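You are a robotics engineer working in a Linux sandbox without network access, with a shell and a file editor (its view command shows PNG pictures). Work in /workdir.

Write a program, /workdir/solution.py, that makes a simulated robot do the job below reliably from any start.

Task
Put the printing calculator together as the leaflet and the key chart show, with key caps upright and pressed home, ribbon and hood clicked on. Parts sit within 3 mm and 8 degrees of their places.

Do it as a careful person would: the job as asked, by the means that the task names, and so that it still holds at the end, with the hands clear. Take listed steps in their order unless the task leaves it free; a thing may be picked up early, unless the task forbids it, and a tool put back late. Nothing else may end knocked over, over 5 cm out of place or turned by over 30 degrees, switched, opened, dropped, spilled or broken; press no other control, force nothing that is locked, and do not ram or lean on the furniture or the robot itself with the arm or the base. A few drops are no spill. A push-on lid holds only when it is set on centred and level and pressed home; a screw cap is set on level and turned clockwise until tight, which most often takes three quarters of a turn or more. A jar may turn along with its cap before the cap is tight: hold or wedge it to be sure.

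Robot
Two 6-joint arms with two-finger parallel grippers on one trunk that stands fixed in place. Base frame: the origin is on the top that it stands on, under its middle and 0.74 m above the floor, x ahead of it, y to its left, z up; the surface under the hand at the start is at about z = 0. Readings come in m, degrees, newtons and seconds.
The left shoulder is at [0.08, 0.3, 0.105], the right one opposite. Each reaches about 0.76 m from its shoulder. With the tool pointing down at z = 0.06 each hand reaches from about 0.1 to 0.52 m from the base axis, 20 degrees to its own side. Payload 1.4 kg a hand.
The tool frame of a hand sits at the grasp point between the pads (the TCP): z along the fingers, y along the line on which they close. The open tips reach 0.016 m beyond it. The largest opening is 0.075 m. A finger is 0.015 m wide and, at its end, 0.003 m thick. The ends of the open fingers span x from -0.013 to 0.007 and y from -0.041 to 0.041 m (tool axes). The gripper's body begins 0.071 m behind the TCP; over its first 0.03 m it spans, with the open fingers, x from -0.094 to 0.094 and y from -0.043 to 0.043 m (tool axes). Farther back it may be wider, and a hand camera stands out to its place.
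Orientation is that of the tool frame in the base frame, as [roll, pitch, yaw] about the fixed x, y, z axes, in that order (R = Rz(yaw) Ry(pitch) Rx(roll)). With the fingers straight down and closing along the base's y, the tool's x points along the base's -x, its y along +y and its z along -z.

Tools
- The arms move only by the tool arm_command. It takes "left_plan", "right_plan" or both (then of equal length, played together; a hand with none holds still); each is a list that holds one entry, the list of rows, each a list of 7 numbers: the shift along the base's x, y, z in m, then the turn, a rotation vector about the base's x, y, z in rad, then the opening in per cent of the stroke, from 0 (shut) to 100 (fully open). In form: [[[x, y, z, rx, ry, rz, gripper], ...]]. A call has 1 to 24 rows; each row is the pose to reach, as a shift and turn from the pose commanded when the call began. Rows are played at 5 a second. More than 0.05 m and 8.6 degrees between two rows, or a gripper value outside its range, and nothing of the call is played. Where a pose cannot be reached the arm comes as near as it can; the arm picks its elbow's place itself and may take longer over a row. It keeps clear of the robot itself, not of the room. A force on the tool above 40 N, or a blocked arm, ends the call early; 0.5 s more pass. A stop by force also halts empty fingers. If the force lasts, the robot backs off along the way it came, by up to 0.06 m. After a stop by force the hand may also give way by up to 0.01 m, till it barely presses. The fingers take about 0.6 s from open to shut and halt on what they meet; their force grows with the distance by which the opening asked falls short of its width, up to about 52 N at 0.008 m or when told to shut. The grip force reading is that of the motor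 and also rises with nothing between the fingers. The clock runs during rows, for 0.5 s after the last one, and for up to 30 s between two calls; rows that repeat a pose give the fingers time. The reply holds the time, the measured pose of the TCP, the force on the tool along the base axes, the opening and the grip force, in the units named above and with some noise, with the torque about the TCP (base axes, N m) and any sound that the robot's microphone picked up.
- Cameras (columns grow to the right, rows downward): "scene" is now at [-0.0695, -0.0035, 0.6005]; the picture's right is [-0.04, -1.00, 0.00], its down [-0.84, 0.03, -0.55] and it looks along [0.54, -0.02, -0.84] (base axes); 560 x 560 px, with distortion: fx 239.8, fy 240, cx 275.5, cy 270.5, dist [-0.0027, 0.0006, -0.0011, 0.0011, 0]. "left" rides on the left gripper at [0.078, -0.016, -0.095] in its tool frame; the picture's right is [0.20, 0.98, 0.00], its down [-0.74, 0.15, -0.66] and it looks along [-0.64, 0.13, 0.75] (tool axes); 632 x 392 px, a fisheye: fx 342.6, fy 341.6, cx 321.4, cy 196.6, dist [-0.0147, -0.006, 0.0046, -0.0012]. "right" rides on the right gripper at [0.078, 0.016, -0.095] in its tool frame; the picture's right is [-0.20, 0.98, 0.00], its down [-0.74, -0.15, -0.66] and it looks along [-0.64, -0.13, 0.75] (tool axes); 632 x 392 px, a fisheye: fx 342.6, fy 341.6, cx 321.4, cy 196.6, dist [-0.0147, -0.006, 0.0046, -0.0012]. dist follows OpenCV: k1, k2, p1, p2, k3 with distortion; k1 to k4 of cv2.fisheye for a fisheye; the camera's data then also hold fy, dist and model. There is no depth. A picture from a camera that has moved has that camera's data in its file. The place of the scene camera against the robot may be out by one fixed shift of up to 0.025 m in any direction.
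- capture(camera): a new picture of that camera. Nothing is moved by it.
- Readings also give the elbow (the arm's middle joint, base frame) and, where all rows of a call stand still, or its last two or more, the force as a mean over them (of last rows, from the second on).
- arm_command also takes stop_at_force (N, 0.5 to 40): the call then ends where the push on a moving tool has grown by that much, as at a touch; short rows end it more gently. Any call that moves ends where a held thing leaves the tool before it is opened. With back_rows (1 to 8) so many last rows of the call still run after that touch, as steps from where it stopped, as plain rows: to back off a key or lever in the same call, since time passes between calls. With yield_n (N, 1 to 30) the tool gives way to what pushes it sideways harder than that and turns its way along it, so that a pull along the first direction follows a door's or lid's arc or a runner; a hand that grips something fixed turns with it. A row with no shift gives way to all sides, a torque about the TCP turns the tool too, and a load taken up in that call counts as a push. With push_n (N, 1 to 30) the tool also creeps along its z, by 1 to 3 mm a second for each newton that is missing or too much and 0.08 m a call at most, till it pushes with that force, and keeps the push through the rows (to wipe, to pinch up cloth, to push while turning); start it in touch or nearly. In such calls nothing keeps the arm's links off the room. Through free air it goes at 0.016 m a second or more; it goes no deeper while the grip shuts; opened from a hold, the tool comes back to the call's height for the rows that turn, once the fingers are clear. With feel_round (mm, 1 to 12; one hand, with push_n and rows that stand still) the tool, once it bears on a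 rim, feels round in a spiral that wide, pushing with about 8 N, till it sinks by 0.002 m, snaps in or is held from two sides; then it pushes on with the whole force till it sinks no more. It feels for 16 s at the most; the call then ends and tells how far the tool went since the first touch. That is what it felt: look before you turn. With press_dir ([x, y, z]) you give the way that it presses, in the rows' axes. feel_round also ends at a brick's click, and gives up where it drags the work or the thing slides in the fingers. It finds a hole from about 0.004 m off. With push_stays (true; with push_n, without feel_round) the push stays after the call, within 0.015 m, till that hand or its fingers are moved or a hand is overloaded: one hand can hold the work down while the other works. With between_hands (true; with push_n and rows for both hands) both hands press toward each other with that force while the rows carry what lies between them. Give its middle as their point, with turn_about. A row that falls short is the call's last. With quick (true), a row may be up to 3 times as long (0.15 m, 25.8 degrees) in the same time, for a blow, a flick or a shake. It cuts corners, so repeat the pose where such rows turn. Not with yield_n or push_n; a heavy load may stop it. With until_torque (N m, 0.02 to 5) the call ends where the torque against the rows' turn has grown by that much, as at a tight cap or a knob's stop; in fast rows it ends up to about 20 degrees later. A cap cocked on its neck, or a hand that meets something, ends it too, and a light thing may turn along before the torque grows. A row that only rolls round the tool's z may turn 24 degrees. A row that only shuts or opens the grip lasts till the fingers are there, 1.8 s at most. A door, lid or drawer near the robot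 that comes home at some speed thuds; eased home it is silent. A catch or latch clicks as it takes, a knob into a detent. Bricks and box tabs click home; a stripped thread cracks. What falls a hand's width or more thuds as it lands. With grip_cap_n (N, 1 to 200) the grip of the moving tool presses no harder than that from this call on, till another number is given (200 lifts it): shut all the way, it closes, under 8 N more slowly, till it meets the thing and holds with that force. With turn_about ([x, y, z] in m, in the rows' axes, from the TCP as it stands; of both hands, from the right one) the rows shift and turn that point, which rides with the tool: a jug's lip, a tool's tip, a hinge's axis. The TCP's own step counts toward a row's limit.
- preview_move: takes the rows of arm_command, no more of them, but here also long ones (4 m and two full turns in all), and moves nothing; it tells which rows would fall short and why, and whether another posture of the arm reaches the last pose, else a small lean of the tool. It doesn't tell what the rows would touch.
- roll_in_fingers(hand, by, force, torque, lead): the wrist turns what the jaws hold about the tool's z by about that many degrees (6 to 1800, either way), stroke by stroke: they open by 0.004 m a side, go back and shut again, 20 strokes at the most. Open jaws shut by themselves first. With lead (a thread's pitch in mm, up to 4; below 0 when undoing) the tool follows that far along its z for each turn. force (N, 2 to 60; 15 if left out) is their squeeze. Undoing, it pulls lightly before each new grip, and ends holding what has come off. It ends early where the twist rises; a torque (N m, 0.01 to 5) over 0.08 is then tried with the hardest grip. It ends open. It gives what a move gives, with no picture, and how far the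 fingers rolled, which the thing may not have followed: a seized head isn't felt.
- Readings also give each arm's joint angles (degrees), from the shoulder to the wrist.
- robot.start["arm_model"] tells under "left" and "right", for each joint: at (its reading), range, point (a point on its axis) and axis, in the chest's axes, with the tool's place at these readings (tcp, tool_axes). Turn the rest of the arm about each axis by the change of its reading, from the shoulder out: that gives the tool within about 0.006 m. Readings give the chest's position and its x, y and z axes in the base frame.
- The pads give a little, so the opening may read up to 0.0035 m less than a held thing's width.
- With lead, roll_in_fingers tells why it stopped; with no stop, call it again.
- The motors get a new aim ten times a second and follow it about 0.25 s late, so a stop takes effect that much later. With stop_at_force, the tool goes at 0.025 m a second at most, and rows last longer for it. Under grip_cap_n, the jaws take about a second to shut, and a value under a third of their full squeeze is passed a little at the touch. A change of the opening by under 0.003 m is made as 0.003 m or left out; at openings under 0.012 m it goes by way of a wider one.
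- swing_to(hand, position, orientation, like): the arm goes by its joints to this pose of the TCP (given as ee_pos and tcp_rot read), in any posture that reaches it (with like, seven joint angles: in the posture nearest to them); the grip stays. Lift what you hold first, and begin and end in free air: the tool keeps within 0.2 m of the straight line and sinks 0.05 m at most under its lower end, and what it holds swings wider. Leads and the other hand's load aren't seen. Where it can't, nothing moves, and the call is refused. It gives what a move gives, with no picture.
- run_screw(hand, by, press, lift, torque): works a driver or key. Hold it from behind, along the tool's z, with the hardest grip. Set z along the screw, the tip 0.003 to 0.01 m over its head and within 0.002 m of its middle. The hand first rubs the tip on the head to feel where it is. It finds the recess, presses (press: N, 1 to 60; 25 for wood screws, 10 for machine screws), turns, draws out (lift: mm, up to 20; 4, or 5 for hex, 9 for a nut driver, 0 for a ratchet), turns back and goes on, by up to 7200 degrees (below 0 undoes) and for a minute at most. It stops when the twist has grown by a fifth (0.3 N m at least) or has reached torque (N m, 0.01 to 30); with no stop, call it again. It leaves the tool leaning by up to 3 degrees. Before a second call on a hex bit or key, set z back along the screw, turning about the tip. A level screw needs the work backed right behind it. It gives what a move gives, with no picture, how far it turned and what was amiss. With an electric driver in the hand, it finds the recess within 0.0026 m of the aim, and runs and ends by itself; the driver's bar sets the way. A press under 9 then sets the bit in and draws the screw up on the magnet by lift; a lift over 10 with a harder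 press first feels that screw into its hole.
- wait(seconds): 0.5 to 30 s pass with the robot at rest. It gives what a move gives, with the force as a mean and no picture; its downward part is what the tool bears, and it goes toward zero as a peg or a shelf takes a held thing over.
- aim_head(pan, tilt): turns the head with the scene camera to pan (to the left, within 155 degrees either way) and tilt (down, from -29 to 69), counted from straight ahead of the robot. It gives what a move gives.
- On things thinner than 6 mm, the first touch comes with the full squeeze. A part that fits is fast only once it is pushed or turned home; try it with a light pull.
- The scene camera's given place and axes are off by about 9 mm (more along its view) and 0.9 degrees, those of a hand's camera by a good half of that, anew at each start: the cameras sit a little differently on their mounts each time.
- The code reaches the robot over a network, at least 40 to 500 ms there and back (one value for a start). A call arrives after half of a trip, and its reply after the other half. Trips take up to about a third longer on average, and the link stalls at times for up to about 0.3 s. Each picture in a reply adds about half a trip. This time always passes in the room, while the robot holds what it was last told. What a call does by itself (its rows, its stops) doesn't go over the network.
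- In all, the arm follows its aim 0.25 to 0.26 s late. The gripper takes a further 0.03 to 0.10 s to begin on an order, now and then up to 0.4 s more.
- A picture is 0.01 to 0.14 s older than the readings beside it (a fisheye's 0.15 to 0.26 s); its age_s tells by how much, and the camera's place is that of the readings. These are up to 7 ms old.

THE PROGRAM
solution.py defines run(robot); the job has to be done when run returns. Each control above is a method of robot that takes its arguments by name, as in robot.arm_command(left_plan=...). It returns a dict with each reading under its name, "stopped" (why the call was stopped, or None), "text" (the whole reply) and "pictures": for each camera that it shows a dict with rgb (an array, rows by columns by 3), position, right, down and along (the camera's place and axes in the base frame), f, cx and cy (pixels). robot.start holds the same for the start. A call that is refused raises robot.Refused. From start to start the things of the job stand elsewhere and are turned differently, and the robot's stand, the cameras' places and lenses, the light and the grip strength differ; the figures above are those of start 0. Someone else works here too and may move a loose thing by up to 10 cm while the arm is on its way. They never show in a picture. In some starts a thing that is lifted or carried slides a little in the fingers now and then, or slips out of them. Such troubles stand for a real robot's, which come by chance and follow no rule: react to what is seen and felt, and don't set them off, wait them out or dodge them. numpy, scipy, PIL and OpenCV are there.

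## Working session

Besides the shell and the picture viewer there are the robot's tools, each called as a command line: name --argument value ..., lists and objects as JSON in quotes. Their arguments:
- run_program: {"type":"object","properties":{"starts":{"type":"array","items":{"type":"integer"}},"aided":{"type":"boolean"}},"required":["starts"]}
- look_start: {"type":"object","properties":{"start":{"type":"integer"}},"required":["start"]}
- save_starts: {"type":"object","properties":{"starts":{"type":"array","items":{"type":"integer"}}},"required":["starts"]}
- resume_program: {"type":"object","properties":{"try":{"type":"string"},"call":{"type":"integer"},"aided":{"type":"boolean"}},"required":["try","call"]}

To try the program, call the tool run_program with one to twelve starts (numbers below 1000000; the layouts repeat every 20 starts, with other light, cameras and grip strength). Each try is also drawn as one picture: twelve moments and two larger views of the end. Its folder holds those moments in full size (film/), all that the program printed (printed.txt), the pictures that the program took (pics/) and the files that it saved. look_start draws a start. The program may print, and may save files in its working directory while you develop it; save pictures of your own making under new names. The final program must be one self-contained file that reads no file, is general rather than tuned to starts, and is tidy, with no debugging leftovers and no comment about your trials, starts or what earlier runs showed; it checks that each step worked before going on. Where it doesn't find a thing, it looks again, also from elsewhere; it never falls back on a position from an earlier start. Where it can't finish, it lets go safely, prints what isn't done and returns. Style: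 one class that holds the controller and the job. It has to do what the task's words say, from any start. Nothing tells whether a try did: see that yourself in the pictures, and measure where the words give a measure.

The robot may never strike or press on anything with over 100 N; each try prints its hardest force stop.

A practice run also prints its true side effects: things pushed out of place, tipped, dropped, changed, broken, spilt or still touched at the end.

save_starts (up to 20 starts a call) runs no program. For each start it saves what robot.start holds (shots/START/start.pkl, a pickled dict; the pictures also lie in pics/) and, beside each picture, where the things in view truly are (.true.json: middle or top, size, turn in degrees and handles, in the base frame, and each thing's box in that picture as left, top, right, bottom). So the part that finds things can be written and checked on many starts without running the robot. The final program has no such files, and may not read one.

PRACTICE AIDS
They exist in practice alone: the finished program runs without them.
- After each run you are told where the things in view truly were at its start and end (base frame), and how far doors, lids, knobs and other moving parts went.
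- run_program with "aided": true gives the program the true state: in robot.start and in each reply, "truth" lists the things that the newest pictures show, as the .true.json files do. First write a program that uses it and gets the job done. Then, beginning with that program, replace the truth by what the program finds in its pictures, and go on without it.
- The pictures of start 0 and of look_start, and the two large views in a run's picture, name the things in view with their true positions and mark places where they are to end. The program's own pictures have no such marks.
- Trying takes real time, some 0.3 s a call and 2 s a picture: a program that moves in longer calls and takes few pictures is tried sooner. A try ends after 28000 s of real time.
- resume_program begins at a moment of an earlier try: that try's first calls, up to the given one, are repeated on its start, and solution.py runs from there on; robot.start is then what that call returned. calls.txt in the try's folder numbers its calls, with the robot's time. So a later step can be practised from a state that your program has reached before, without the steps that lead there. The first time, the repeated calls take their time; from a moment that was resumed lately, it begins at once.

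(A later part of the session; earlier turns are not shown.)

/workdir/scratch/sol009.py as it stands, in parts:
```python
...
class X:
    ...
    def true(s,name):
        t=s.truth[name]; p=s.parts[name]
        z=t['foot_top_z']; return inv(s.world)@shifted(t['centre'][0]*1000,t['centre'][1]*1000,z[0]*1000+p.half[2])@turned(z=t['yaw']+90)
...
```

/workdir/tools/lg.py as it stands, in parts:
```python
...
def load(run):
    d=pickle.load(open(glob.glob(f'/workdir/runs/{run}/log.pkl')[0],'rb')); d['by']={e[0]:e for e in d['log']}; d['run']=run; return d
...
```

```bash
cd /workdir && cat src/c_shapes.py src/d_spot.py
```

```text
# ---------------------------------------------------------------- the things

TRAY_FLOOR = 4.0
DECK = 50.0
BOARD_FOOT = 134.0
KEY_CHART = (('7', '8', '9', '-'), ('4', '5', '6', '+'), ('1', '2', '3', 'T'), (None, '0', None, None))
KEY_COLUMNS = (52.0, 21.0, -10.0, -50.0)
KEY_ROWS = ((-12.0, 44.0), (-43.0, 38.0), (-74.0, 32.0), (-105.0, 26.0))
KEY_COLOURS = {'-': (205, 45, 45), '+': (45, 95, 205), 'T': (50, 170, 90)}
STEM_PLATE, STEM_TOP = 6.45, 14.0
PAD = np.array([0.8, 0.0, 8.1])  # in the tool frame: the middle of where the finger tips hold a thing
TIP = np.array([4.0, 0.0, 13.1])  # and where the shut fingers press
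WIDEST = 75.0

WHITE, CREAM, BLACK, STEEL = (225, 225, 225), (230, 225, 190), (30, 32, 38), (150, 152, 155)
INKY = (150, 55, 60)
CASE, KEYPAD, FINGER, GROUND = (125, 145, 160), (48, 50, 60), (22, 24, 24), (125, 115, 95)


UNDERLINE = (1.0, -3, -4.7, 3, -4.7)
SOCKET = [(3.2, -1.7, -1.7, 1.7, -1.7, 1.7, 1.7, -1.7, 1.7, -1.7, -1.7, 1.7, 1.7)]
PRINTS = {
    '0': [(1.3, 0, 4.6, 1.8, 3.7, 2.6, 1.4, 2.6, -1.4, 1.8, -3.7, 0, -4.6, -1.8, -3.7, -2.6, -1.4, -2.6, 1.4,
           -1.8, 3.7, 0, 4.6)],
    '1': [(1.3, -2.4, 3, 0.2, 4.5, 0.2, -4.5), (1.1, -2.6, -4.6, 2.8, -4.6)],
    '2': [(1.3, -2.5, 2.7, -1.7, 4.1, 0, 4.6, 1.8, 4, 2.4, 2.3, 1.5, 0.3, -1.6, -2.4, -2.7, -4.5, 2.7, -4.5)],
    '3': [(1.3, -2.5, 2.8, -1.6, 4.2, 0, 4.6, 1.8, 4, 2.4, 2.4, 1.5, 0.7, -0.6, 0.1, 1.7, -0.5, 2.7, -2.2, 2, -4,
           0, -4.6, -1.8, -4.1, -2.7, -2.6)],
    '4': [(1.2, 1.6, -4.6, 1.6, 4.5, -3, -2.2, 3.1, -2.2)],
    '5': [(1.3, 2.3, 4.5, -2, 4.5, -2.3, 0.1, 0.3, 1.2, 2.1, 0.3, 2.7, -1.7, 2, -3.8, 0, -4.6, -1.8, -4.1, -2.6, -2.9)],
    '6': [(1.1, 1.9, 3.9, 0.2, 4.9, -1.4, 4, -2.1, 1.2, -1.6, -1.6, 0.1, -2.6, 1.6, -2, 2.2, -0.2, 1.6, 1.5, 0.2, 2.1,
           -2, 0.8), UNDERLINE],
    '7': [(1.3, -2.7, 4.5, 2.7, 4.5, 0.9, 1.3, -0.3, -1.7, -0.7, -4.6)],
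    '8': [(1.1, 0, 1.3, -1.9, 2.4, -1.7, 4.2, 0, 4.9, 1.7, 4.2, 1.9, 2.4, 0, 1.3, -2.1, 0.2, -1.9, -1.9, 0, -2.6,
           1.9, -1.9, 2.1, 0.2, 0, 1.3), UNDERLINE],
    '9': [(1.1, -1.9, -1.6, -0.2, -2.6, 1.4, -1.7, 2.1, 1.1, 1.6, 3.9, -0.1, 4.9, -1.6, 4.3, -2.2, 2.5, -1.6, 0.8,
           -0.2, 0.2, 2, 1.5), UNDERLINE],
    '-': [(2.2, -3.7, 0, 3.7, 0)],
    '+': [(2.2, -3.7, 0, 3.7, 0), (2.2, 0, -3.7, 0, 3.7)],
    'T': [(2, -3.8, 4.3, 3.8, 4.3), (2.4, 0, 4, 0, -4.2)],
    'ribbon': [(1.2, -6, 2.5, -6, -2.5), (1.2, -3.5, -2.5, -3.5, 2.5, 0.2, -2.5, 0.2, 2.5), (1.2, 2.8, 2.5, 2.8, -2.5),
               (1.2, 6.2, 2.5, 3.2, 0, 6.4, -2.5)],
    'hood': [(3.7, -30, 0, 30, 0)],
}


def block(xs, ys, zs):
    return [(x, y, z) for x in xs for y in ys for z in zs]


def square(x, y, half, *levels):
    return block((x - half, x + half), (y - half, y + half), levels)


def calculator_model():
    solids = [solid(block((4.65, 127.8), (-81.45, 81.45), (0, DECK)), CASE),
              solid(block((-123.7, -120.3), (-76.3, 76.3), (0, 19.7)), CASE),
              solid(block((51.15, 58.8), (-29.8, 29.8), (DECK, DECK + 8.8)), (110, 110, 112)),
              solid(square(35, 0, 2.9, DECK, DECK + 6.3), STEEL, spacing=1.5)]
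    cheek = ((-123.7, 0), (-123.7, 26.1), (4.65, 48.4), (4.65, 0))
    rail = ((-2.85, 0), (2.85, 0), (-2.85, 5.1), (2.85, 5.1), (-0.5, 7.5), (0.5, 7.5))
    prong = ((10.9, 23.5), (4.7, 23.5), (4.7, 32), (8.4, 38.8), (10.9, 38.8))
    for s in (1, -1):
        fork = (s * 30.7, s * 34.4)
        solids += [solid([(x, s * y, z) for x, z in cheek for y in (76.3, 81.45)], CASE),
                   solid([(x, s * 53.45 + y, DECK + z) for x in (16.8, 61.1) for y, z in rail], BLACK, 0.8),
                   solid(block((96.1, 117.9), fork, (DECK, DECK + 23.5)), STEEL, 0.75)]
        solids += [solid([(107 + t * x, y, DECK + z) for x, z in prong for y in fork], STEEL, 0.75) for t in (1, -1)]
    for (x, z), keys in zip(KEY_ROWS, KEY_CHART):
        solids.append(solid(block((x - 15.5, x + 16.65), (-76.3, 76.3), (0, z)), KEYPAD, 0.3))
        for y, key in zip(KEY_COLUMNS, keys):
            if key:
                peg = square(x, y, 2.76, z + STEM_PLATE, z + 12.6) + square(x, y, 1.9, z + STEM_TOP)
                solids += [solid(square(x, y, 5.4, z, z + STEM_PLATE), STEEL, 0.2, 2.1), solid(peg, STEEL, 0.6, 2)]
    return model_of(solids)


def finger_rings(opening, side):
    """Cross-sections of a finger in the tool frame, from its tip to its root."""
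    rings = ((13.1, -5.4, 7.0, -0.2, 2.75), (-13.6, -28.6, 6.85, 0.65, 7.5),
             (-50.8, -62.8, 6.7, 3.3, 23.1), (-62.0, -62.8, 6.7, 3.3, 23.1))
    return [block((x0, x1), (side * (opening / 2 + y0), side * (opening / 2 + y1)), (z,))
            for z, x0, x1, y0, y1 in rings]


def hand_model(opening):
    solids = [solid(block((-90, 12), (-65, 65), (-100, -62)), FINGER, 1, 0)]
    for side in (1, -1):
        rings = finger_rings(opening, side)
        solids += [solid(a + b, FINGER, 1) for a, b in zip(rings, rings[1:])]
    return model_of(solids, backdrop=(120, 120, 120))


def cylinder(radius, half, sides):
    angles = np.linspace(0, 2 * np.pi, sides, endpoint=False)
    return [(radius * np.cos(a), y, radius * np.sin(a)) for a in angles for y in (-half, half)]


def room_model():
    """What the hand has to stay off: the table, and the boards that lean behind the calculator."""
    board = [(x, y, z) for x, z in ((BOARD_FOOT, 0), (BOARD_FOOT + 230, 400), (900, 0)) for y in (-900, 900)]
    floor = block((-900, 900), (-900, 900), (-50, 0))
    return model_of([solid(corners, GROUND, spacing=0) for corners in (board, floor)])


@lru_cache(maxsize=None)
def hand_points(*openings):
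    """Points under the gripper's body, and on the fingers at these openings, in the tool frame."""
    body = [grid(spread(94, 11.75), spread(60, 15), [-71]), grid(spread(48, 12) - 40, spread(60, 15), [-62])]
    return np.vstack(body + [hand_model(min(opening, WIDEST)).points for opening in openings])


def clearance(points, scene, least=15.0):
    """How far, up to least, the points stay from the bodies of a scene, which lists (model, pose)."""
    for model, T in scene:
        local = apply(inv(T), points)
        for body in model.solids:
            near = local[((local - body.centre) ** 2).sum(1) < (body.radius + least) ** 2]
            least = (near @ body.planes[:, :3].T + body.planes[:, 3]).max(1).min(initial=least)
    return least


def freedom(T, openings, scene):
    """A score for how well a hand at T stays off each thing of a scene."""
    points = apply(T, hand_points(*openings))
    free = np.array([clearance(points, [thing], 6) for thing in scene])
    return 12 - 2 * (6 - free).sum() if free.min() > -1 else -np.inf


def box(size, colour):
    half = np.array(size) / 2 - 0.2
    return solid(block(*zip(-half, half)), colour, 0.55, min(size) / 8.5)


def spool(y):
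    return solid([(x, y + z, 7.3) for x, _, z in cylinder(7.2, 1, 16)[::2]] + [(0, y, 7.4)], KEY_COLOURS['-'], 1, 2)


def part_of(name, size, colour, foot, symmetry, solids=None, **handling):
    """A part's own frame lies at its middle, turned as it is to sit on the calculator.

    tips: how far above its underside the fingers end; hover: a height over its seat at which it touches nothing;
    entry: the height at which it stands when it misses its mount; gate: a height at which it has passed between
    guides on its way down; press: the force that clicks it on; squeeze: the grip's force; rides: how far it
    rides up between the fingers as they shut.
    """
    half = np.array(size) / 2
    return Record(name=name, half=half, colour=colour, kind=(size, colour), symmetry=symmetry, marks=PRINTS.get(name),
                  model=model_of(solids or [box(size, colour)], shadowed=True), turn=np.eye(4),
                  seat=shifted(*foot) @ shifted(z=half[2]), fitted=False, disturbed=False, last_seen=None,
                  tried=[], searches=0, **{'gate': None, 'rolls': False, 'squeeze': 200, 'rides': 0, **handling})


def parts_in_order():
    ribbon = [box((22, 56, 15), KEYPAD), spool(17), spool(-17)]
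    roll = [solid(cylinder(24, 28, 36), WHITE, 0.8, 4), solid(cylinder(4, 40, 12), BLACK, 0.8, 2)]
    parts = [part_of('ribbon', (22, 56, 15), INKY, (35, 0, DECK), 360, ribbon,
                     label=(5, 8), tips=6, hover=17, entry=7, press=24),
             part_of('hood', (52, 120, 24), CREAM, (39, 0, DECK), 180,
                     label=(8, 42), tips=10, hover=23, entry=7.5, press=24),
             part_of('roll', (48, 56, 48), WHITE, (107, 0, DECK + 3.8), 180, roll,
                     tips=12, hover=41, entry=10, gate=26, press=0, squeeze=30, rolls=True)]
    for (x, z), keys in zip(KEY_ROWS, KEY_CHART):
        parts += [part_of(key, (17, 50 if key == '0' else 17, 13), KEY_COLOURS.get(key, WHITE), (x, y, z + 7),
                          {'+': 90, '-': 180, '0': 180}.get(key, 360),
                          label=(6.5, 6), tips=4, hover=13, entry=6.8, press=14, rides=1.8)
                  for y, key in zip(KEY_COLUMNS, keys) if key]
    return parts


def body_colour(part):
    return part.model.solids[0].tones.max(0)


def postures(part):
    """Stand-ins for a part that has tumbled: its bare shape, flat and on its side; turn is the part's own frame."""
    shapes = []
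    for turn in (np.eye(4), turned(y=90)):
        half, colour = np.abs(turn[:3, :3]) @ part.half, body_colour(part)
        bare = dict(half=half, turn=turn, colour=colour, model=model_of([box(2 * half, colour)], shadowed=True))
        shapes.append(Record(**{**vars(part), **({} if part.rolls else bare), 'marks': None}))
    return shapes[:1] if part.rolls else shapes


def grasps_on(shape, yaws, leans, tips):
    """Ways to take a shape: the tool in its frame, the width between the pads, and how awkward each is.

    A roll may be taken from any side round its axis, or by its ends, above the spindle.
    """
    for yaw, lean, tip in grid(yaws, leans, tips):
        by_ends = shape.rolls and yaw % 180 == 0
        height = 5 * np.cos(np.radians(lean)) + 6.2 * np.sin(np.radians(abs(lean))) + tip + 20 * by_ends - shape.half[2]
        width = 2 * shape.half[0 if yaw % 180 else 1]
        for tilt in spread(24 * (shape.rolls and not by_ends), 12) if width < WIDEST - 15 else ():
            grasp = turned(y=tilt) @ shifted(z=height) @ downward(yaw, lean) @ shifted(*-PAD)
            yield grasp, width, 0.15 * (abs(lean) + abs(tilt)) + 0.03 * abs(yaw) + tip - tips[0] + 6 * by_ends


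def work_left(shape, T):
    """A score for what is still to be done about a part after its stand-in is let go at T, just above a tray."""
    T = T @ shape.turn
    upward = T[2, :3] / np.abs(shape.half @ shape.turn[:3, :3])
    if shape.rolls:
        upward = np.array([0, T[2, 1], 0.3])
    _, second, first = np.argsort(np.abs(upward))
    unsure = 12 * abs(upward[second] / upward[first])
    if first == 2 and upward[2] > 0:
        return unsure + 0.1 * abs((heading(T) + shape.symmetry / 2) % shape.symmetry - shape.symmetry / 2)
    on_end = first == 1 and shape.half[1] > 20
    return unsure + (120 if on_end else 80 if first == 2 else 40 + 15 * abs(T[0, 2]))
# ---------------------------------------------------------------- finding loose parts

def flattened(view, T, half, step):
    """The pixels of a patch in the plane z = 0 of a pose in the camera; its x runs up and its y to the left."""
    x, y = np.meshgrid(-spread(half[0], step), -spread(half[1], step), indexing='ij')
    points = apply(T, np.dstack([x, y, 0 * x]))
    return points, project(view, points)


def print_image(marks, half, step, blur):
    """Strokes, each a width and a run of points (to the right, upward), as ink on a patch."""
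    fine = np.zeros([round(2 * h / step + 1) * 4 for h in half], np.uint8)
    for width, *path in marks:
        points = (np.reshape(path, (-1, 2)) * [1, -1] / step * 4 + np.array(fine.shape[::-1]) / 2 - 0.5) * 16
        cv2.polylines(fine, [np.round(points).astype(np.int32)], False, 255, round(width / step * 4), cv2.LINE_AA, 4)
    ink = cv2.resize(fine, None, fx=0.25, fy=0.25, interpolation=cv2.INTER_AREA).astype(np.float32)
    return cv2.GaussianBlur(ink, (0, 0), sigmaX=blur[1], sigmaY=blur[0])


def fine_detail(image):
    return image - cv2.GaussianBlur(image, (0, 0), 3.2)


def print_match(view, T, part, margin=(1.5, 1.5), step=0.5):
    """How well the top of a thing at T shows the part's print, and the pose near T that centres the print."""
    pixels = flattened(view, T @ shifted(z=part.half[2]), np.add(part.label, margin), step)[1]
    blur = [1.1 / max(norm(np.diff(pixels, axis=axis), axis=2).mean(), 0.1) for axis in (0, 1)]
    patch = fine_detail(np.log(sample(view.rgb, pixels).mean(2) + 14))
    ink = fine_detail(print_image(part.marks, part.label, step, blur)) * (1 if min(part.colour) < 128 else -1)
    scores = cv2.matchTemplate(patch, ink, cv2.TM_CCOEFF_NORMED)
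    return scores.max(), T @ shifted(*(margin - step * np.array(np.unravel_index(scores.argmax(), scores.shape))))


def print_matches(view, T, parts):
    """For each part, how well a thing at T shows its print, and the turn at which it does."""
    return {part.name: max((print_match(view, T @ turned(z=turn), part)[0], turn)
                           for turn in range(0, 360, 90 if part.half[0] == part.half[1] else 180)) for part in parts}


def tint(rgb):
    """Colour on a scale where hue counts for more than light and shade."""
    level = np.log(np.add(rgb, 14.0))
    return 3 * level - 2 * level.mean(-1, keepdims=True)


def plan_view(view, level, hiding, step=2.0):
    """A level around the camera as seen from straight above, and where it is in plain sight."""
    middle = shifted(*inv(view.frame)[:2, 3], level)
    points, pixels = flattened(view, view.frame @ middle, (300, 300), step)
    coarse = unit(points[::2, ::2])
    hidden = (cast(hiding, coarse.reshape(-1, 3))[2] >= 0).reshape(coarse.shape[:2])
    hidden = cv2.resize(cv2.dilate(hidden.astype(np.uint8), None), points.shape[:2])
    known = inside(view, pixels, 1) & (hidden == 0) & (apply(inv(view.room), points)[..., 0] < BOARD_FOOT)
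    return Record(middle=middle, step=step, tint=tint(sample(view.rgb, pixels)), known=known)


def blobs(plan, part, count):
    """Poses at which something of the part's size and colour stands out from the ground on every side."""
    image = np.dstack([plan.known * (plan.tint @ unit(tint(part.colour) - tint(GROUND))), plan.known]).astype('f4')
    size, centre = plan.known.shape, (np.array(plan.known.shape) - 1) / 2
    length = np.round(1.6 * part.half[:2] / plan.step).astype(int)
    reach = np.round(np.add.outer(part.half[:2], [-6, 0.5 * part.half[2] + 6]) / plan.step).astype(int)
    yaws = np.arange(0, 90, 45) if length[0] == length[1] else np.arange(0, 180, 15)
    scores = []
    for yaw in yaws:
        turn = cv2.getRotationMatrix2D(centre, -float(yaw), 1)
        squared = cv2.warpAffine(image, turn, size)
        strips = np.array([[np.roll(blurred, sign * offset, axis) for offset in reach[axis]]
                           for axis, blurred in enumerate((cv2.blur(squared, (length[1], 5)),
                                                           cv2.blur(squared, (5, length[0])))) for sign in (1, -1)])
        means, seen = strips[..., 0] / (strips[..., 1] + 1e-6), (strips[..., 1] > 0.25).all(1)
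        contrasts = np.where(seen, np.tanh(means[:, 0] - means[:, 1]), 0.2)
        score = np.where(seen.sum(0) > 2, contrasts.min(0) + contrasts.mean(0) / 2, 0)
        scores.append(cv2.warpAffine(score.astype('f4'), turn, size, flags=cv2.WARP_INVERSE_MAP))
    best, found = cv2.GaussianBlur(np.max(scores, 0), (0, 0), 1.5), []
    while len(found) < count and best.max() > 0.15:
        row, column = np.unravel_index(best.argmax(), size)
        yaw = yaws[np.argmax([score[row, column] for score in scores])]
        found.append(plan.middle @ shifted(*(centre - [row, column]) * plan.step) @ turned(z=yaw))
        cv2.circle(best, (int(column), int(row)), int(1.3 * reach[:, 1].min()), 0, -1)
    return found


RESTING = (10, 10, 1, 0.003, 0.003, 0.2)


def poses_near(T, doubt):
    return around(T, spread(doubt, doubt / 7), spread(doubt, doubt / 7), yaw=spread(12, 6))


def outline_near(view, part, guess, doubt):
    """Fits the outline of the part's kind to something that rests within doubt of a guess in the camera."""
    starts = [search(view, part.model, T, poses_near(T, doubt), view.hiding, 1, 1.5)[0]
              for T in around(guess, yaw=(-30, 0, 30) if part.half[0] == part.half[1] else (0,))]
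    starts += search(view, part.model, guess, poses_near(guess, doubt / 3), view.hiding, 1, 1.5)
    return best_of(fit(view, part.model, T, view.hiding, RESTING, (4, 3)) for T in starts)


def locate(view, part, guess, candidates, slack):
    """The part's pose in the camera: of the outlines that fit near a guess, the one that also shows its print."""
    starts = [guess] + search(view, part.model, guess, candidates, view.hiding, 2, 1.5)
    if part.marks:
        starts.append(print_match(view, guess, part, np.round(0.4 * part.half[:2]) + 4)[1])
    fits = [fit(view, part.model, T, view.hiding, slack, (4, 3), guess) for T in starts]
    for found in fits:
        found.match = print_match(view, found.pose, part)[0] if part.marks else found.share
    return max(fits, key=lambda found: found.share + 2 * found.match)


def misread(view, part, found, parts):
    """Whether a thing that was located as the part plainly shows another print, or the print turned."""
    alike = [other for other in parts if other.kind == part.kind and part.marks]
    return any(match > max(0.6, found.match + 0.1) for match, _ in print_matches(view, found.pose, alike).values())


def identify(view, kind, guess):
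    """The sighting of a thing near the guess, with what it reads as among parts of one kind; or None."""
    found = outline_near(view, kind[0], view.frame @ guess, 8 + 0.3 * kind[0].half.max())
    if found.share < 0.45 or found.count < 25:
        return None
    matches = {kind[0].name: (found.share, 0)}
    if kind[0].marks:
        matches = print_matches(view, found.pose, kind)
        part = max(kind, key=lambda p: matches[p.name])
        T = found.pose @ turned(z=matches[part.name][1])
        found = locate(view, part, T, poses_near(T, 4), RESTING)
        matches = print_matches(view, found.pose, kind)
    best = max(matches.values())[0]
    if found.share < 0.5 or best < 0.55:
        return None
    return Record(pose=inv(view.frame) @ found.pose, shape=kind[0], matches=matches, best=best,
                  trust=best - norm(found.pose[:3, 3]) / 1500)


def sightings_in(view, parts, earlier):
    """Everything in a picture that looks like one of the parts, or lies where one was seen earlier."""
    plan, kinds, sightings = plan_view(view, TRAY_FLOOR + 10, view.hiding), {}, []
    for part in parts:
        kinds.setdefault(part.kind, []).append(part)
    for key, kind in kinds.items():
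        for guess in [s.pose for s in earlier if s.shape.kind == key] + blobs(plan, kind[0], len(kind) + 4):
            sightings.append(identify(view, kind, shifted(z=TRAY_FLOOR + kind[0].half[2] - guess[2, 3]) @ guess))
    return distinct(filter(None, sightings))


def distinct(sightings):
    """Of sightings at one spot, the most trustworthy."""
    kept = []
    for new in sorted(sightings, key=lambda s: -s.trust):
        if all(clearance(new.pose[None, :3, 3], [(old.shape.model, old.pose)]) > 3 for old in kept):
            kept.append(new)
    return kept


# ---------------------------------------------------------------- finding parts that have tumbled

TUMBLED = (5, 5, 5, 0.25, 0.25, 0.25)
LYING = (5, 5, 2, 0.01, 0.01, 0.25)


def novelties(view, earlier, part):
    """Scores and lines of sight of things with the part's size and colour that no earlier view shows there."""
    now = tint(view.rgb)
    ground = np.median(now, (0, 1))
    colour = tint(body_colour(part)) - ground
    likeness = np.clip(1.5 * (now - ground) @ colour / (colour @ colour) - 0.3, 0, 1)
    change = np.min([norm(cv2.GaussianBlur(now - tint(old.rgb), (0, 0), 0.8), axis=2) for old in earlier], 0)
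    size = np.sqrt(part.half[0] * part.half[1]) * view.focal[0] / norm(view.frame[:3, 3])
    score = cv2.GaussianBlur(likeness * np.clip(3 * change - 0.4, 0, 1), (0, 0), 0.7 * size)
    peaks = (score == cv2.dilate(score, np.ones((round(1.5 * size) * 2 + 1,) * 2))) & (score > 0.1)
    return zip(score[peaks], rays(view, np.argwhere(peaks)[:, ::-1]) @ view.frame[:3, :3])


def resting_places(eye, sight, part, scene):
    """The points of a line of sight, from far to near, at which the part's middle may rest on things of the scene."""
    depth = cast([(model, shifted(*-eye) @ T) for model, T in scene], sight[None])[0][0]
    line = eye + np.outer(min(depth, 2000) - np.arange(0, 120, 2), sight)
    free = np.array([clearance(point[None], scene, 50) for point in line])
    least, middling, _ = np.sort(part.half)
    far, near = (np.argmax(free >= radius) for radius in (least, middling + 8))
    return np.linspace(line[far], line[max(far, near)], 2 + max(0, near - far) // 7)


def fit_across(views, shape, T, slack):
    """Fits a pose against the calculator to several pictures, one after the other."""
    doubt, shares = np.diag(np.square(slack)), []
    for view in views:
        found = fit(view, shape.model, view.frame @ T, view.hiding, doubt, (5, 3))
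        T = inv(view.frame) @ found.pose
        doubt = np.linalg.inv(np.linalg.inv(doubt) + found.information / 2) + np.diag(np.repeat([0.7, 0.01], 3) ** 2)
        shares.append(found.share * min(1, found.count / 20))
    return Record(shape=shape, pose=T, share=np.mean(shares))


def faces_shown(views, part, T):
    """How well a part at T shows its print on top, or its socket underneath."""
    underside, matches = Record(half=part.half, marks=SOCKET, colour=WHITE, label=(6, 6)), [0.35]
    for view in views if part.marks else ():
        seen = view.frame @ T
        facing = -unit(seen[:3, 3]) @ seen[:3, 2]
        if facing > 0.2:
            matches.append(print_matches(view, seen, [part])[part.name][0])
        elif facing < -0.2:
            matches.append(print_match(view, seen @ turned(y=180), underside)[0])
    return np.mean(matches)


def tumbled_pose(views, part, places):
    """The stand-in, and its pose, that best explain pictures of a part that lies anyhow near one of the places."""
    view, fits = views[0], []
    slant = min(30, 300 / part.half.max())
    tilts = ([turned(x=angle) for angle in spread(42, 21)] if part.rolls else
             [np.eye(4)] + [turned(slant * np.cos(a), slant * np.sin(a)) for a in np.radians(np.arange(0, 360, 60))])
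    for shape in postures(part):
        starts = [(place, tilt, False) for place in places for tilt in tilts]
        if places[0][2] < shape.half[2] + 14:
            starts.append(((*places[0][:2], TRAY_FLOOR / 2 + shape.half[2]), np.eye(4), True))
        for place, tilt, flat in starts:
            for yaw in np.arange(-90, 0 if shape.half[0] == shape.half[1] else 90, 22.5):
                T = view.frame @ shifted(*place) @ turned(z=yaw) @ tilt
                T = search(view, shape.model, T, poses_near(T, 5 + 0.3 * shape.half.max()), view.hiding, 1, 1.5)[0]
                found = fit_across(views, shape, inv(view.frame) @ T, LYING if flat else TUMBLED)
                fits.append(Record(**vars(found), flat=flat, merit=found.share + 0.12 * flat))
    choices = [Record(**{**vars(f), 'shape': Record(**{**vars(f.shape), 'turn': turn}),
                         'merit': f.merit + 0.4 * faces_shown(views, part, f.pose @ turn)})
               for f in sorted(fits, key=lambda f: -f.merit)[:10]
               for turn in (f.shape.turn, f.shape.turn @ turned(y=180))]
    return max(choices, key=lambda choice: choice.merit)
```

```bash
cd /workdir && cat src/a_geometry.py src/b_vision.py; cat scratch/t1.py scratch/t2.py
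```

```text
"""Puts the printing calculator together: ribbon, hood, paper roll, then the key caps row by row.

Lengths are in mm and poses are 4x4 matrices. Places are given in the calculator's frame: the
origin lies on the table under its body, x points to its back, y to its left and z up.
"""
from functools import lru_cache
from types import SimpleNamespace as Record

import cv2
import numpy as np
from scipy.spatial import ConvexHull
from scipy.spatial.transform import Rotation

# ---------------------------------------------------------------- poses

UP = np.array([0.0, 0.0, 1.0])
norm = np.linalg.norm


def unit(v):
    return v / (norm(v, axis=-1, keepdims=True) + 1e-12)


def pose(rotation=None, position=(0, 0, 0)):
    T = np.eye(4)
    if rotation is not None:
        T[:3, :3] = rotation
    T[:3, 3] = position
    return T


def inv(T):
    return pose(T[:3, :3].T, -T[:3, :3].T @ T[:3, 3])


def apply(T, points):
    return np.asarray(points, float) @ T[:3, :3].T + T[:3, 3]


def rotation_of(vector):
    return cv2.Rodrigues(np.array(vector, float))[0]


def vector_of(T):
    return Rotation.from_matrix(T[:3, :3]).as_rotvec()


def turned(x=0.0, y=0.0, z=0.0):
    """The pose that turns by so many degrees about the fixed x, y and z axes."""
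    return pose(Rotation.from_euler('xyz', [x, y, z], degrees=True).as_matrix())


def shifted(x=0.0, y=0.0, z=0.0):
    return pose(None, (x, y, z))


def downward(yaw=0.0, lean=0.0):
    """A tool that points down, with its camera on the near side and its fingers leaning away from it."""
    return turned(y=180 - lean, z=yaw)


def twist(step):
    return pose(rotation_of(step[3:]), step[:3])


def twists(steps):
    T = np.tile(np.eye(4), (len(steps), 1, 1))
    T[:, :3, :3], T[:, :3, 3] = Rotation.from_rotvec(steps[:, 3:]).as_matrix(), steps[:, :3]
    return T


def untwist(T):
    return np.r_[T[:3, 3], vector_of(T)]


def stepped(T, step):
    """T shifted, and turned about its own origin, along the axes of the frame that it is given in."""
    return pose(rotation_of(step[3:]) @ T[:3, :3], T[:3, 3] + step[:3])


def step_between(start, end):
    return np.r_[end[:3, 3] - start[:3, 3], vector_of(end @ inv(start))]


def gap_between(start, end):
    """Distance in mm and angle in degrees."""
    step = step_between(start, end)
    return norm(step[:3]), np.degrees(norm(step[3:]))


def line(start, end, pace):
    """Evenly spaced poses that lead from start to end, at most pace apart."""
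    distance, angle = gap_between(start, end)
    count = int(max(distance / pace, angle / 7.5)) + 1
    return [stepped(start, step_between(start, end) * (k + 1) / count) for k in range(count)]


def heading(T):
    return np.degrees(np.arctan2(T[1, 0], T[0, 0]))


def grid(*axes):
    return np.stack(np.meshgrid(*axes, indexing='ij'), -1).reshape(-1, len(axes)).astype(float)


def spread(half, step):
    return np.arange(-half, half + step / 2, step)


def around(T, x=(0,), y=(0,), z=(0,), yaw=(0,)):
    """T with every combination of these shifts and turns, along its own axes."""
    return T @ twists(grid(x, y, z, [0], [0], np.radians(yaw)))


# ---------------------------------------------------------------- arm kinematics

JOINTS = [0, 1, 3, 4, 5, 6]
JOINT_STIFFNESS = np.repeat([80e3, 10e3], 3)  # N mm per radian


def chain_of(model, chest):
    return Record(zero=np.radians(model['at'])[JOINTS],
                  limits=np.radians(model['range'])[JOINTS],
                  points=(np.array(model['point'])[JOINTS] + chest) * 1000,
                  axes=unit(np.array(model['axis'], float)[JOINTS]),
                  tool=pose(Rotation.from_matrix(np.transpose(model['tool_axes'])).as_matrix(),
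                            (np.array(model['tcp']) + chest) * 1000))


def forward(chain, joints):
    """The tool's pose in the base frame, and its Jacobian."""
    T, axes, points = np.eye(4), [], []
    for axis, point, angle in zip(chain.axes, chain.points, joints - chain.zero):
        axes.append(T[:3, :3] @ axis)
        points.append(apply(T, point))
        R = rotation_of(axis * angle)
        T = T @ pose(R, point - R @ point)
    T = T @ chain.tool
    return T, np.vstack([np.cross(axes, T[:3, 3] - points).T, np.transpose(axes)])


def solve_joints(chain, goal, guess=None):
    """Joint angles for a pose, and the degrees left to the nearest limit (below 0: out of reach)."""
    joints, weight = np.array(chain.zero if guess is None else guess), np.repeat([1.0, 200.0], 3)
    for _ in range(25):
        T, J = forward(chain, joints)
        error, J = step_between(T, goal) * weight, J * weight[:, None]
        if norm(error) < 0.05:
            room = np.minimum(joints - chain.limits[:, 0], chain.limits[:, 1] - joints)
            return joints, np.degrees(room.min())
        change = J.T @ np.linalg.solve(J @ J.T + 10 * np.eye(6), error)
        joints += change * min(1, 0.5 / np.abs(change).max())
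    return joints, -90.0


def error_basis(chain, joints):
    """How joint offsets, the arm's footing, the hand's seating and sag move the tool off its reading."""
    T, J = forward(chain, joints)
    footing = np.eye(6)
    footing[:3, 3:] = np.cross(np.eye(3), T[:3, 3] - chain.points[0]).T
    return np.hstack([J, footing, np.kron(np.eye(2), T[:3, :3]), J[:, 1:4] * J[2, 1:4] / 1000])


ERROR_SPREAD = np.r_[[0.035] * 6, 25, 25, 4, 0.01, 0.01, 0.04, [2] * 3, [0.01] * 3, [0.06] * 3]


# ---------------------------------------------------------------- cameras

GAMMA = 1.8


def view_of(picture):
    axes = np.transpose([picture['right'], picture['down'], picture['along']])
    rgb = picture['rgb'].astype(np.float32)
    return Record(rgb=cv2.GaussianBlur(rgb, (0, 0), 0.6),
                  light=cv2.GaussianBlur(255 * (rgb / 255) ** GAMMA, (0, 0), 0.6),
                  focal=np.array([picture['f'], picture.get('fy', picture['f'])]),
                  centre=np.array([picture['cx'], picture['cy']]),
                  dist=np.array(picture.get('dist', [0.0] * 4)),
                  fisheye=picture.get('model') == 'fisheye',
                  read=pose(Rotation.from_matrix(axes).as_matrix(), np.array(picture['position']) * 1000))


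def distortion(view, t):
    k, t2 = view.dist, t * t
    return 1 + t2 * (k[0] + t2 * (k[1] + (t2 * (k[2] + t2 * k[3]) if view.fisheye else 0)))


def project(view, points):
    r = np.hypot(points[..., 0], points[..., 1]) + 1e-9
    t = np.arctan2(r, points[..., 2]) if view.fisheye else r / np.maximum(points[..., 2], 1e-3)
    return points[..., :2] * (t * distortion(view, t) / r)[..., None] * view.focal + view.centre


def rays(view, pixels):
    m = (pixels - view.centre) / view.focal
    t = d = norm(m, axis=-1) + 1e-9
    for _ in range(4):
        t = d / distortion(view, t)
    t = t if view.fisheye else np.arctan(t)
    return np.concatenate([m * (np.sin(t) / d)[..., None], np.cos(t)[..., None]], -1)


def inside(view, pixels, margin=4):
    return ((pixels > margin) & (pixels < np.array(view.rgb.shape[1::-1]) - 1 - margin)).all(-1)


def sample(image, pixels, kind=cv2.INTER_LINEAR):
    pixels = pixels.astype(np.float32)
    return cv2.remap(image, pixels[..., 0], pixels[..., 1], kind, borderMode=cv2.BORDER_REPLICATE)


def camera_mount(s):
    """Where a hand's camera is meant to sit in the tool frame; s is 1 on the left and -1 on the right."""
    axes = np.transpose([[0.2029 * s, 0.9792, 0], [-0.7384, 0.153 * s, -0.6568], [-0.6431, 0.1333 * s, 0.7541]])
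    return pose(Rotation.from_matrix(axes).as_matrix(), (78, -16.2 * s, -95.2))


# ---------------------------------------------------------------- edge models

def solid(corners, colour, shade=0.5, spacing=3.0):
    """A convex body with points along its edges; shade is the brightness of its sides against its top."""
    corners = np.array(corners, float)
    hull = ConvexHull(corners)
    planes, face = np.unique(np.round(hull.equations, 4) + 0.0, axis=0, return_inverse=True)
    points, along = [], []
    for i, (triangle, neighbours) in enumerate(zip(hull.simplices, hull.neighbors)):
        for k in range(3):
            if spacing and neighbours[k] > i and face[neighbours[k]] != face[i]:
                a, b = corners[np.delete(triangle, k)]
                count = round(norm(b - a) / spacing)
                points += [a + (b - a) * (j + 1) / (count + 1) for j in range(count)]
                along += [unit(b - a)] * count
    centre = corners.mean(0)
    return Record(corners=corners, planes=planes, centre=centre, radius=norm(corners - centre, axis=1).max(),
                  tones=np.outer(shade + (1 - shade) * np.clip(planes[:, 2], 0, 1), colour),
                  points=np.reshape(points, (-1, 3)), along=np.reshape(along, (-1, 3)))


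def model_of(solids, backdrop=None, shadowed=False):
    """Bodies that move as one; the top of a shadowed model may look darker than its sides."""
    return Record(solids=solids, backdrop=backdrop, shadowed=shadowed,
                  points=np.vstack([s.points for s in solids]), along=np.vstack([s.along for s in solids]))


def cast(scene, directions):
    """Depth, tone and index of what the rays meet first; a scene lists (model, pose in the camera)."""
    count = len(directions)
    depth, tone, which = np.full(count, np.inf), np.full((count, 3), np.nan), np.full(count, -1)
    for index, (model, T) in enumerate(scene):
        eye, local = inv(T)[:3, 3], directions @ T[:3, :3]
        for body in model.solids:
            c = body.centre - eye
            i = np.flatnonzero(c @ c - (local @ c) ** 2 < body.radius ** 2)
            if not len(i):
                continue
            slope = local[i] @ body.planes[:, :3].T + 1e-12
            t = -(body.planes[:, :3] @ eye + body.planes[:, 3]) / slope
            entries = np.where(slope < 0, t, -np.inf)
            entry = entries.max(1)
            hit = (entry > 0) & (entry < np.where(slope > 0, t, np.inf).min(1)) & (entry < depth[i])
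            depth[i[hit]], tone[i[hit]], which[i[hit]] = entry[hit], body.tones[entries.argmax(1)[hit]], index
    return depth, tone, which


def visible_edges(view, model, T, others=()):
    """The edge points that should show plainly: model point, pixel, normal and expected change of colour."""
    scene = [(model, T), *others]
    points = apply(T, model.points)
    i = np.flatnonzero(inside(view, project(view, points)) & (points[:, 2] > 10))
    i = i[cast(scene, unit(points[i]))[0] > norm(points[i], axis=1) - 0.7]
    distance, pixels = norm(points[i], axis=1), project(view, points[i])
    tangent = (project(view, points[i] + 0.1 * model.along[i] @ T[:3, :3].T) - pixels) / 0.1
    normal = unit(tangent)[:, ::-1] * [1, -1]
    across = pixels[:, None] + normal[:, None] * np.array([[-2.4], [-0.4], [0.4], [2.4]])
    depth, tone, which = cast(scene, rays(view, across).reshape(-1, 3))
    depth, tone, which = depth.reshape(-1, 4), tone.reshape(-1, 4, 3), which.reshape(-1, 4)
    if model.backdrop is not None:
        tone[which < 0] = model.backdrop
    unknown = np.isnan(tone[:, 1:3, 0]).any(1)
    tone = np.nan_to_num(tone, nan=-100)
    change = tone[:, 2] - tone[:, 1]
    size = norm(change, axis=1)
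    crease = (which[:, 1:3] == 0).all(1) & (norm(unit(tone[:, 1]) - unit(tone[:, 2]), axis=1) < 0.01)
    alone = norm(tone[:, 0] - tone[:, 1], axis=1) + norm(tone[:, 3] - tone[:, 2], axis=1) < 0.6 * size
    strong = unknown | (size > norm(tone[:, 2] + tone[:, 1], axis=1) / 8)
    sideways = norm(tangent, axis=1) * distance > 0.3 * view.focal[0]
    covered = ((which > 0) & (depth < distance[:, None] - 1)).any(1)
    keep = alone & strong & sideways & ~covered
    return Record(points=model.points[i[keep]], pixels=pixels[keep], normal=normal[keep],
                  change=(unit(change) * ~(unknown | crease & model.shadowed)[:, None])[keep])


def edge_peaks(view, edges, reach):
    """Offsets and contrasts of the three strongest picture edges across each model edge."""
    offsets = spread(reach + 1.5, 0.5)
    line = edges.pixels[:, None] + edges.normal[:, None] * offsets[:, None]
    side = 1.2 * edges.normal[:, None, ::-1] * [1, -1]
    profile = sum(sample(view.light, line + k * side, cv2.INTER_CUBIC) for k in (-1, 0, 1)) / 3
    slope = profile[:, 4:] - profile[:, :-4]
    level = np.maximum((profile[:, 4:] + profile[:, :-4]).mean(2) / 510, 0.004) ** (1 / GAMMA)
    response = np.where(edges.change.any(1)[:, None], (slope * edges.change[:, None]).sum(2), norm(slope, axis=2))
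    contrast = response / (np.sqrt(3) * GAMMA * level ** (GAMMA - 1) * (255 * level + 14))
    a, b, c = response[:, :-2], response[:, 1:-1], response[:, 2:]
    contrast = np.where((b > a) & (b >= c) & (contrast[:, 1:-1] > 0.11), contrast[:, 1:-1], 0)
    at = offsets[3:-3] + np.clip(0.25 * (a - c) / np.minimum(a - 2 * b + c, -1e-6), -0.5, 0.5)
    best = np.argsort(-contrast, axis=1)[:, :3]
    return np.take_along_axis(at, best, 1), np.take_along_axis(contrast, best, 1)


def fit(view, model, T, others=(), slack=(20, 20, 20, 0.1, 0.1, 0.1), reaches=(8, 3), prior=None):
    """Refines a model's pose in the camera; slack is how far it may lie off the prior, in its own axes."""
    prior = T if prior is None else prior
    stiffness = np.diag(1 / np.square(slack)) if np.ndim(slack) == 1 else np.linalg.inv(slack)
    for reach in reaches:
        edges = visible_edges(view, model, T, others)
        if len(edges.points) < 6:
            return Record(pose=T, share=0.0, count=0, information=stiffness)
        at, contrast = edge_peaks(view, edges, reach)
        rows = np.arange(len(at))
        for scale in np.geomspace(0.7 * reach, 0.7, 7):
            points = apply(T, edges.points)
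            pixels = project(view, points)
            pull = np.transpose([((project(view, points + 0.01 * axis) - pixels) * edges.normal).sum(1) / 0.01
                                 for axis in T[:3, :3].T])
            J = np.hstack([pull, np.cross(edges.points, pull)])
            error = at - ((pixels - edges.pixels) * edges.normal).sum(1)[:, None]
            weight = 2 * np.minimum(contrast, 0.5) / (1 + (error / scale) ** 2) ** 2
            best = weight.argmax(1)
            error, weight = error[rows, best], weight[rows, best]
            information = J.T @ (J * weight[:, None])
            T = T @ twist(np.linalg.solve(information + stiffness,
                                          J.T @ (weight * error) - stiffness @ untwist(inv(prior) @ T)))
    good = (np.abs(error) < 1) & (weight > 0)
    return Record(pose=T, share=good.mean(), count=good.sum(), information=information)


def search(view, model, T, candidates, others=(), count=3, blur=2.0):
    """Of many poses near T, those that bring the model's edges best onto the picture's."""
    edges = visible_edges(view, model, T, others)
    if len(edges.points) < 6:
        return [T]
    few = slice(None, None, len(edges.points) // 200 + 1)
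    grey = np.log(cv2.GaussianBlur(view.rgb.mean(2), (0, 0), blur) + 14)
    slope = np.dstack(np.gradient(grey)[::-1])
    pixels = project(view, edges.points[few] @ candidates[:, :3, :3].transpose(0, 2, 1) + candidates[:, None, :3, 3])
    across, sign = (sample(slope, pixels) * edges.normal[few]).sum(2), np.sign(edges.change[few].sum(1))
    score = np.clip(np.where(sign == 0, np.abs(across) / 2, across * sign), -0.1 / blur, 0.2 / blur).mean(1)
    found = []
    for _ in range(count):
        best = score.argmax()
        found.append(candidates[best])
        score[np.abs(pixels[:, ::5] - pixels[best, ::5]).mean((1, 2)) < 2 * blur] = -np.inf
    return found


def best_of(fits):
    return max(fits, key=lambda f: f.share)


"""collect tumbled_pose cases -> scratch/t1.pkl"""
import sys,re,ast; sys.path.insert(0,'/workdir/tools')
from lg import *
cases=[]
for r in sum((runs(p+'*') for p in sys.argv[1:]),[]):
    d=load(r); name=None
    for l in open(f'runs/{r}/notes.txt'):
        w=l.split()
        if '== plan' in l or '== move' in l: name=w[3]
        if len(w)>2 and w[1]=='suspects': R=ast.literal_eval(l.split('suspects')[1].strip())
        if len(w)>2 and w[1]=='tumbled':
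            n=int(w[0]); vs=[m for m in d['views'] if m['n']<=n][-2:]
            tool=np.mean([(inv(m['kin'])@m['eye'])[:3,3] for m in vs],0)
            a,b,k=min(R,key=lambda x:norm((np.add(x[0],x[1])/2-tool)[:2]))
            t=[x for x in d['by'][vs[-1]['n']][3]['truth']+d['by'][vs[0]['n']][3]['truth'] if NAMES.get(x['name'].split()[0])==name and 'tray' not in x['name']]
            t0={x['name'].split()[0]:x for x in d['start']['truth']}; o=np.array(t0['ribbon']['centre'][:2])*1000+[10,285]
            tr=(np.array(t[0]['centre'])*1000-[*o,0],t[0]['yaw']+90,t[0].get('tilt')) if t else None
            cases.append(dict(run=r,n=n,name=name,places=np.linspace(a,b,k),views=[(m,raw(d,m['n'])) for m in vs],truth=tr))
    load.cache_clear()
pickle.dump(cases,open('scratch/t1.pkl','wb')); print(len(cases))
import sys,time; sys.path.insert(0,'/workdir/tools')
from lg import *
from multiprocessing import Pool
C=calculator_model(); P={p.name:p for p in parts_in_order()}
cases=pickle.load(open('scratch/t1.pkl','rb'))
def views(c):
    out=[]
    for m,pic in c['views']:
        v=view_of(pic); vars(v).update(m); v.hiding=[(hand_model(m['opening']),m['eye']),(C,v.frame)]+[(P[n].model,v.frame@P[n].seat) for n in m['fitted']]; out.append(v)
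    return out
def one(i):
    c=cases[i]; t=time.time(); f=tumbled_pose(views(c),P[c['name']],c['places']); tr=c['truth']; T=f.pose@f.shape.turn
    near=min(norm(c['places']-tr[0],axis=1)) if tr else 999
    return '%2d %s %d %-6s off %3.0f | q %.2f %d err %s tilt %.0f/%s  %.0fs'%(i,c['run'],c['n'],c['name'],near,f.share,f.flat,(T[:3,3]-tr[0]).round(1) if tr else None,np.degrees(np.arccos(T[2,2])),tr and tr[2],time.time()-t)
if __name__=='__main__':
    ids=[int(x) for x in sys.argv[1:]] or [i for i,c in enumerate(cases) if c['truth'] and min(norm(c['places']-c['truth'][0],axis=1))<45]
    cv2.setNumThreads(1)
    with Pool(2) as p:
        for s in p.imap(one,ids): print(s,flush=True)
```

View /workdir/start0/pics/000_scene.png

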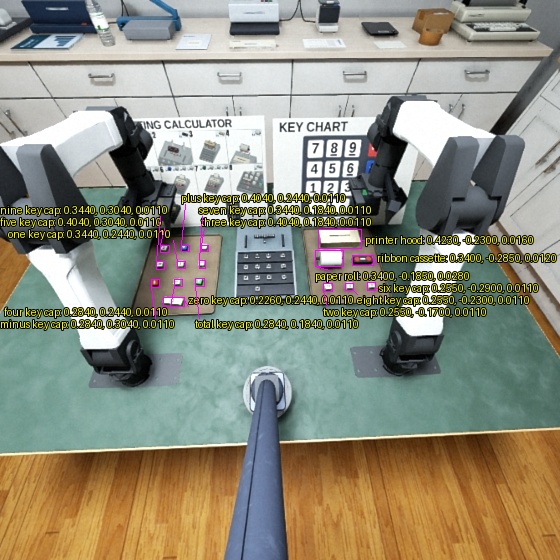

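```bash
cd /workdir && cat scratch/dev.py tools/lg.py tools/ed.py tools/sl.sh tools/st.py; ls shots; python - <<'E'
import json,glob
for s in (0,1,2,3):
    f=glob.glob(f'shots/{s}/**/*scene*.true.json',recursive=True)
    if not f: continue
    d=json.load(open(f[0])); d=d if isinstance(d,list) else d.get('things',d)
    for x in d: print(s,x['name'],[round(v*1000) for v in x.get('centre',x.get('top',[]))],[round(v*1000) for v in x.get('size',[])],x.get('yaw'))
    if s==1: break
E
```

```text
# ================= development only
import pickle, time, traceback
np.set_printoptions(suppress=True,linewidth=220,precision=2)
K=np.repeat([1,57.3],3)
def show(T): return f'{T[:3,3]} {Rotation.from_matrix(T[:3,:3]).as_euler("xyz",degrees=True)}'
NAMES=dict(zero='0',one='1',two='2',three='3',four='4',five='5',six='6',seven='7',eight='8',nine='9',plus='+',minus='-',total='T',printer='hood',paper='roll',ribbon='ribbon')
class Spy:
    def __init__(s,robot):
        s.robot=robot; s.start=robot.start; s.Refused=robot.Refused; s.log=[]; s.n=0; s.views=[]; s.note=lambda *a:0
    def __getattr__(s,name):
        f=getattr(s.robot,name)
        def call(**k):
            s.n+=1
            if s.n>MAXCALLS: raise KeyboardInterrupt
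            r=f(**k); s.log.append((s.n,name,k,r))
            extra=[l for l in r['text'].split('\n') if not l.startswith(('left_','right_','chest','head','clock','left joints','right joints','truth','stops so far'))] if name=='arm_command' else []
            if r['stopped'] or extra: s.note('   #',name,str(r['stopped'])[:150],str(extra)[:300])
            return r
        return call
LAST=[0]; MAXCALLS=1000
_locate,_sightings_in,_fit=locate,sightings_in,fit
def locate(view,part,guess,*a):
    r=LAST[0]=_locate(view,part,guess,*a); view.located=r; view.name=part.name; view.guess=guess; return r
def sightings_in(view,*a):
    r=_sightings_in(view,*a); view.fresh=[Record(**{**vars(s),'shape':s.shape.name}) for s in r]; return r
def fit(view,model,*a,**k):
    r=_fit(view,model,*a,**k)
    if len(model.solids)>20 and r.share>=getattr(view,'found',r).share: view.found=r
    return r
def spied(robot,body):
    spy=Spy(robot); job=CalculatorAssembly(spy); look=job.look; t0=time.process_time()
    def seen(arm):
        v=look(arm); v.n=spy.n; v.hand=arm.hand; v.eye=arm.eye; v.opening=job.opening(arm); v.kin=v.frame; v.held=arm.held and arm.held.part.name; v.fitted=[p.name for p in job.parts if p.fitted]; v.by=traceback.extract_stack()[-2].name; v.world=job.world
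        spy.views.append(v)
        if len(spy.views)>3: spy.views[-4]=slim(spy.views[-4])
        return v
    slim=lambda v:v if isinstance(v,dict) else {k:x for k,x in vars(v).items() if k not in('rgb','light','hiding')}
    job.look=seen; job.spy=spy
    try: body(job)
    finally:
        print('calls',spy.n,'pictures',len(spy.views),'cpu',round(time.process_time()-t0),'clock',job.readings['clock'])
        pickle.dump(dict(start=spy.start,log=spy.log,views=[slim(v) for v in spy.views],world=job.world),open('log.pkl','wb'))
import sys,pickle,glob,functools; sys.path.insert(0,'/workdir'); sys.path.insert(0,'/workdir/tools')
from solution import *; from mont import mont
@functools.lru_cache(None)
def load(run):
    d=pickle.load(open(glob.glob(f'/workdir/runs/{run}/log.pkl')[0],'rb')); d['by']={e[0]:e for e in d['log']}; d['run']=run; return d
def runs(pat): return [p.split('/')[-2] for p in sorted(glob.glob(f'/workdir/runs/{pat}/log.pkl'),key=lambda p:(p.split('/')[-2][:3],int(p.split('start')[-1].split('/')[0])))]
def raw(d,n): return list(d['by'][n][3]['pictures'].values())[0]
def restore(d,m):
    v=view_of(raw(d,m['n'])); vars(v).update({k:x for k,x in m.items()}); v.hiding=[(hand_model(m['opening']),m['eye'])]; return v
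def bright(rgb): return np.ascontiguousarray((255*(np.clip(rgb[:,:,::-1],0,255)/255.)**.75).astype('u1'))
def truth(d,n):
    """true poses (calculator frame) from an aided reply"""
    t0={x['name'].split()[0]:x for x in d['start']['truth']}; o=np.array(t0['ribbon']['centre'][:2])*1000+[10,285]
    return {NAMES[t['name'].split()[0]]:shifted(*(np.array(t['centre'][:2])*1000-o),np.mean(t['foot_top_z'])*1000)@turned(z=t['yaw']+90) for t in (d['by'][n][3]['truth'] if n else d['start']['truth']) if t['name'].split()[0] in NAMES and 'tray' not in t['name']}
def label(im,s): cv2.putText(im,s,(4,14),0,0.5,(0,255,255),1); return im
def sub(f,a,b,n=1):
    f='/workdir/src/'+[x for x in __import__('os').listdir('/workdir/src') if x.startswith(f)][0] if len(f)==1 else f
    s=open(f).read(); assert a in s,(f,a); open(f,'w').write(s.replace(a,b) if n==0 else s.replace(a,b,n))
#!/bin/bash
# sl.sh RUN [n]: what happened after injected slips
cd /workdir; for f in $(ls -d runs/$1_* | sort -t t -k3 -n); do echo "-- $f"; awk '/TWEAK/{f=1} /Traceback/{exit} f' $f/notes.txt | grep -v 'mode\|scan\| off \|felt\|pressed\|set down\|has slipped\|snap' | sed 's/  */ /g; s/\[ /[/g; s/\.0\([],]\)/\1/g; s/spare.. [0-9]* merit//; s/ spare [0-9]* merit//; s/\(sits [^ ]* [A-Za-z]*\).*/\1/' | cut -c1-150 | head -${2:-20}; done
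"""st.py RUN: one line per start: tries per part, and anything unusual"""
import sys,glob,re
for f in sorted(glob.glob(f'/workdir/runs/{sys.argv[1]}_*/notes.txt'),key=lambda p:int(p.split('start')[-1].split('/')[0])):
    out=[];odd=[];n=0;plan=''
    for l in open(f):
        w=l.split()
        if '== plan' in l: plan=w[4]; n=0
        if ' mode ' in l: n+=1
        if ' sits ' in l: out.append(f"{w[2]}{'' if w[3]=='True' else '!'}:{plan[0]}{plan.split('/')[-1]}"+(f"c{n}" if n else ''))
        if '!!' in l or '== move' in l or 'TWEAK' in l or 'pop' in l or 'thud' in l or 'FRAME' in l and int(w[0])>20 or 'Error' in l or ' # ' in l and 'snap' not in l: odd.append(re.sub(' +',' ',l.strip())[:200])
    print(f.split('/')[-2],' '.join(out)); [print('     ',o) for o in odd[:int(sys.argv[2]) if len(sys.argv)>2 else 12]]
0
1
10
11
12
13
14
15
16
17
18
19
2
3
4
5
6
7
8
9
0 paper roll [340, -185, 28] [80, 48, 48] -90.0
0 zero key cap [226, 244, 11] [50, 17, 13] -98.0
0 one key cap [344, 244, 11] [17, 17, 13] -91.0
0 two key cap [255, -170, 11] [17, 17, 13] 6.0
0 three key cap [404, 184, 11] [17, 17, 13] -94.0
0 four key cap [284, 244, 11] [17, 17, 13] -177.0
0 five key cap [404, 304, 11] [17, 17, 13] -97.0
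0 six key cap [255, -290, 11] [17, 17, 13] -90.0
0 seven key cap [344, 184, 11] [17, 17, 13] 7.0
0 eight key cap [255, -230, 11] [17, 17, 13] -93.0
0 nine key cap [344, 304, 11] [17, 17, 13] -176.0
0 total key cap [284, 184, 11] [17, 17, 13] -96.0
0 plus key cap [404, 244, 11] [17, 17, 13] -89.0
0 minus key cap [284, 304, 11] [17, 17, 13] 8.0
0 ribbon cassette [340, -285, 12] [56, 22, 15] -90.0
0 printer hood [423, -230, 16] [120, 52, 24] -90.0
1 paper roll [340, -235, 28] [80, 48, 48] -90.0
1 zero key cap [242, 180, 11] [50, 17, 13] -98.0
1 one key cap [360, 180, 11] [17, 17, 13] -91.0
1 two key cap [255, -220, 11] [17, 17, 13] 6.0
1 three key cap [420, 120, 11] [17, 17, 13] -94.0
1 four key cap [300, 180, 11] [17, 17, 13] -177.0
1 five key cap [420, 240, 11] [17, 17, 13] -97.0
1 six key cap [255, -340, 11] [17, 17, 13] -90.0
1 seven key cap [360, 120, 11] [17, 17, 13] 7.0
1 eight key cap [255, -280, 11] [17, 17, 13] -93.0
1 nine key cap [360, 240, 11] [17, 17, 13] -176.0
1 total key cap [300, 120, 11] [17, 17, 13] -96.0
1 plus key cap [420, 180, 11] [17, 17, 13] -89.0
1 minus key cap [300, 240, 11] [17, 17, 13] 8.0
1 ribbon cassette [340, -335, 12] [56, 22, 15] -90.0
1 printer hood [423, -280, 16] [120, 52, 24] -90.0
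```

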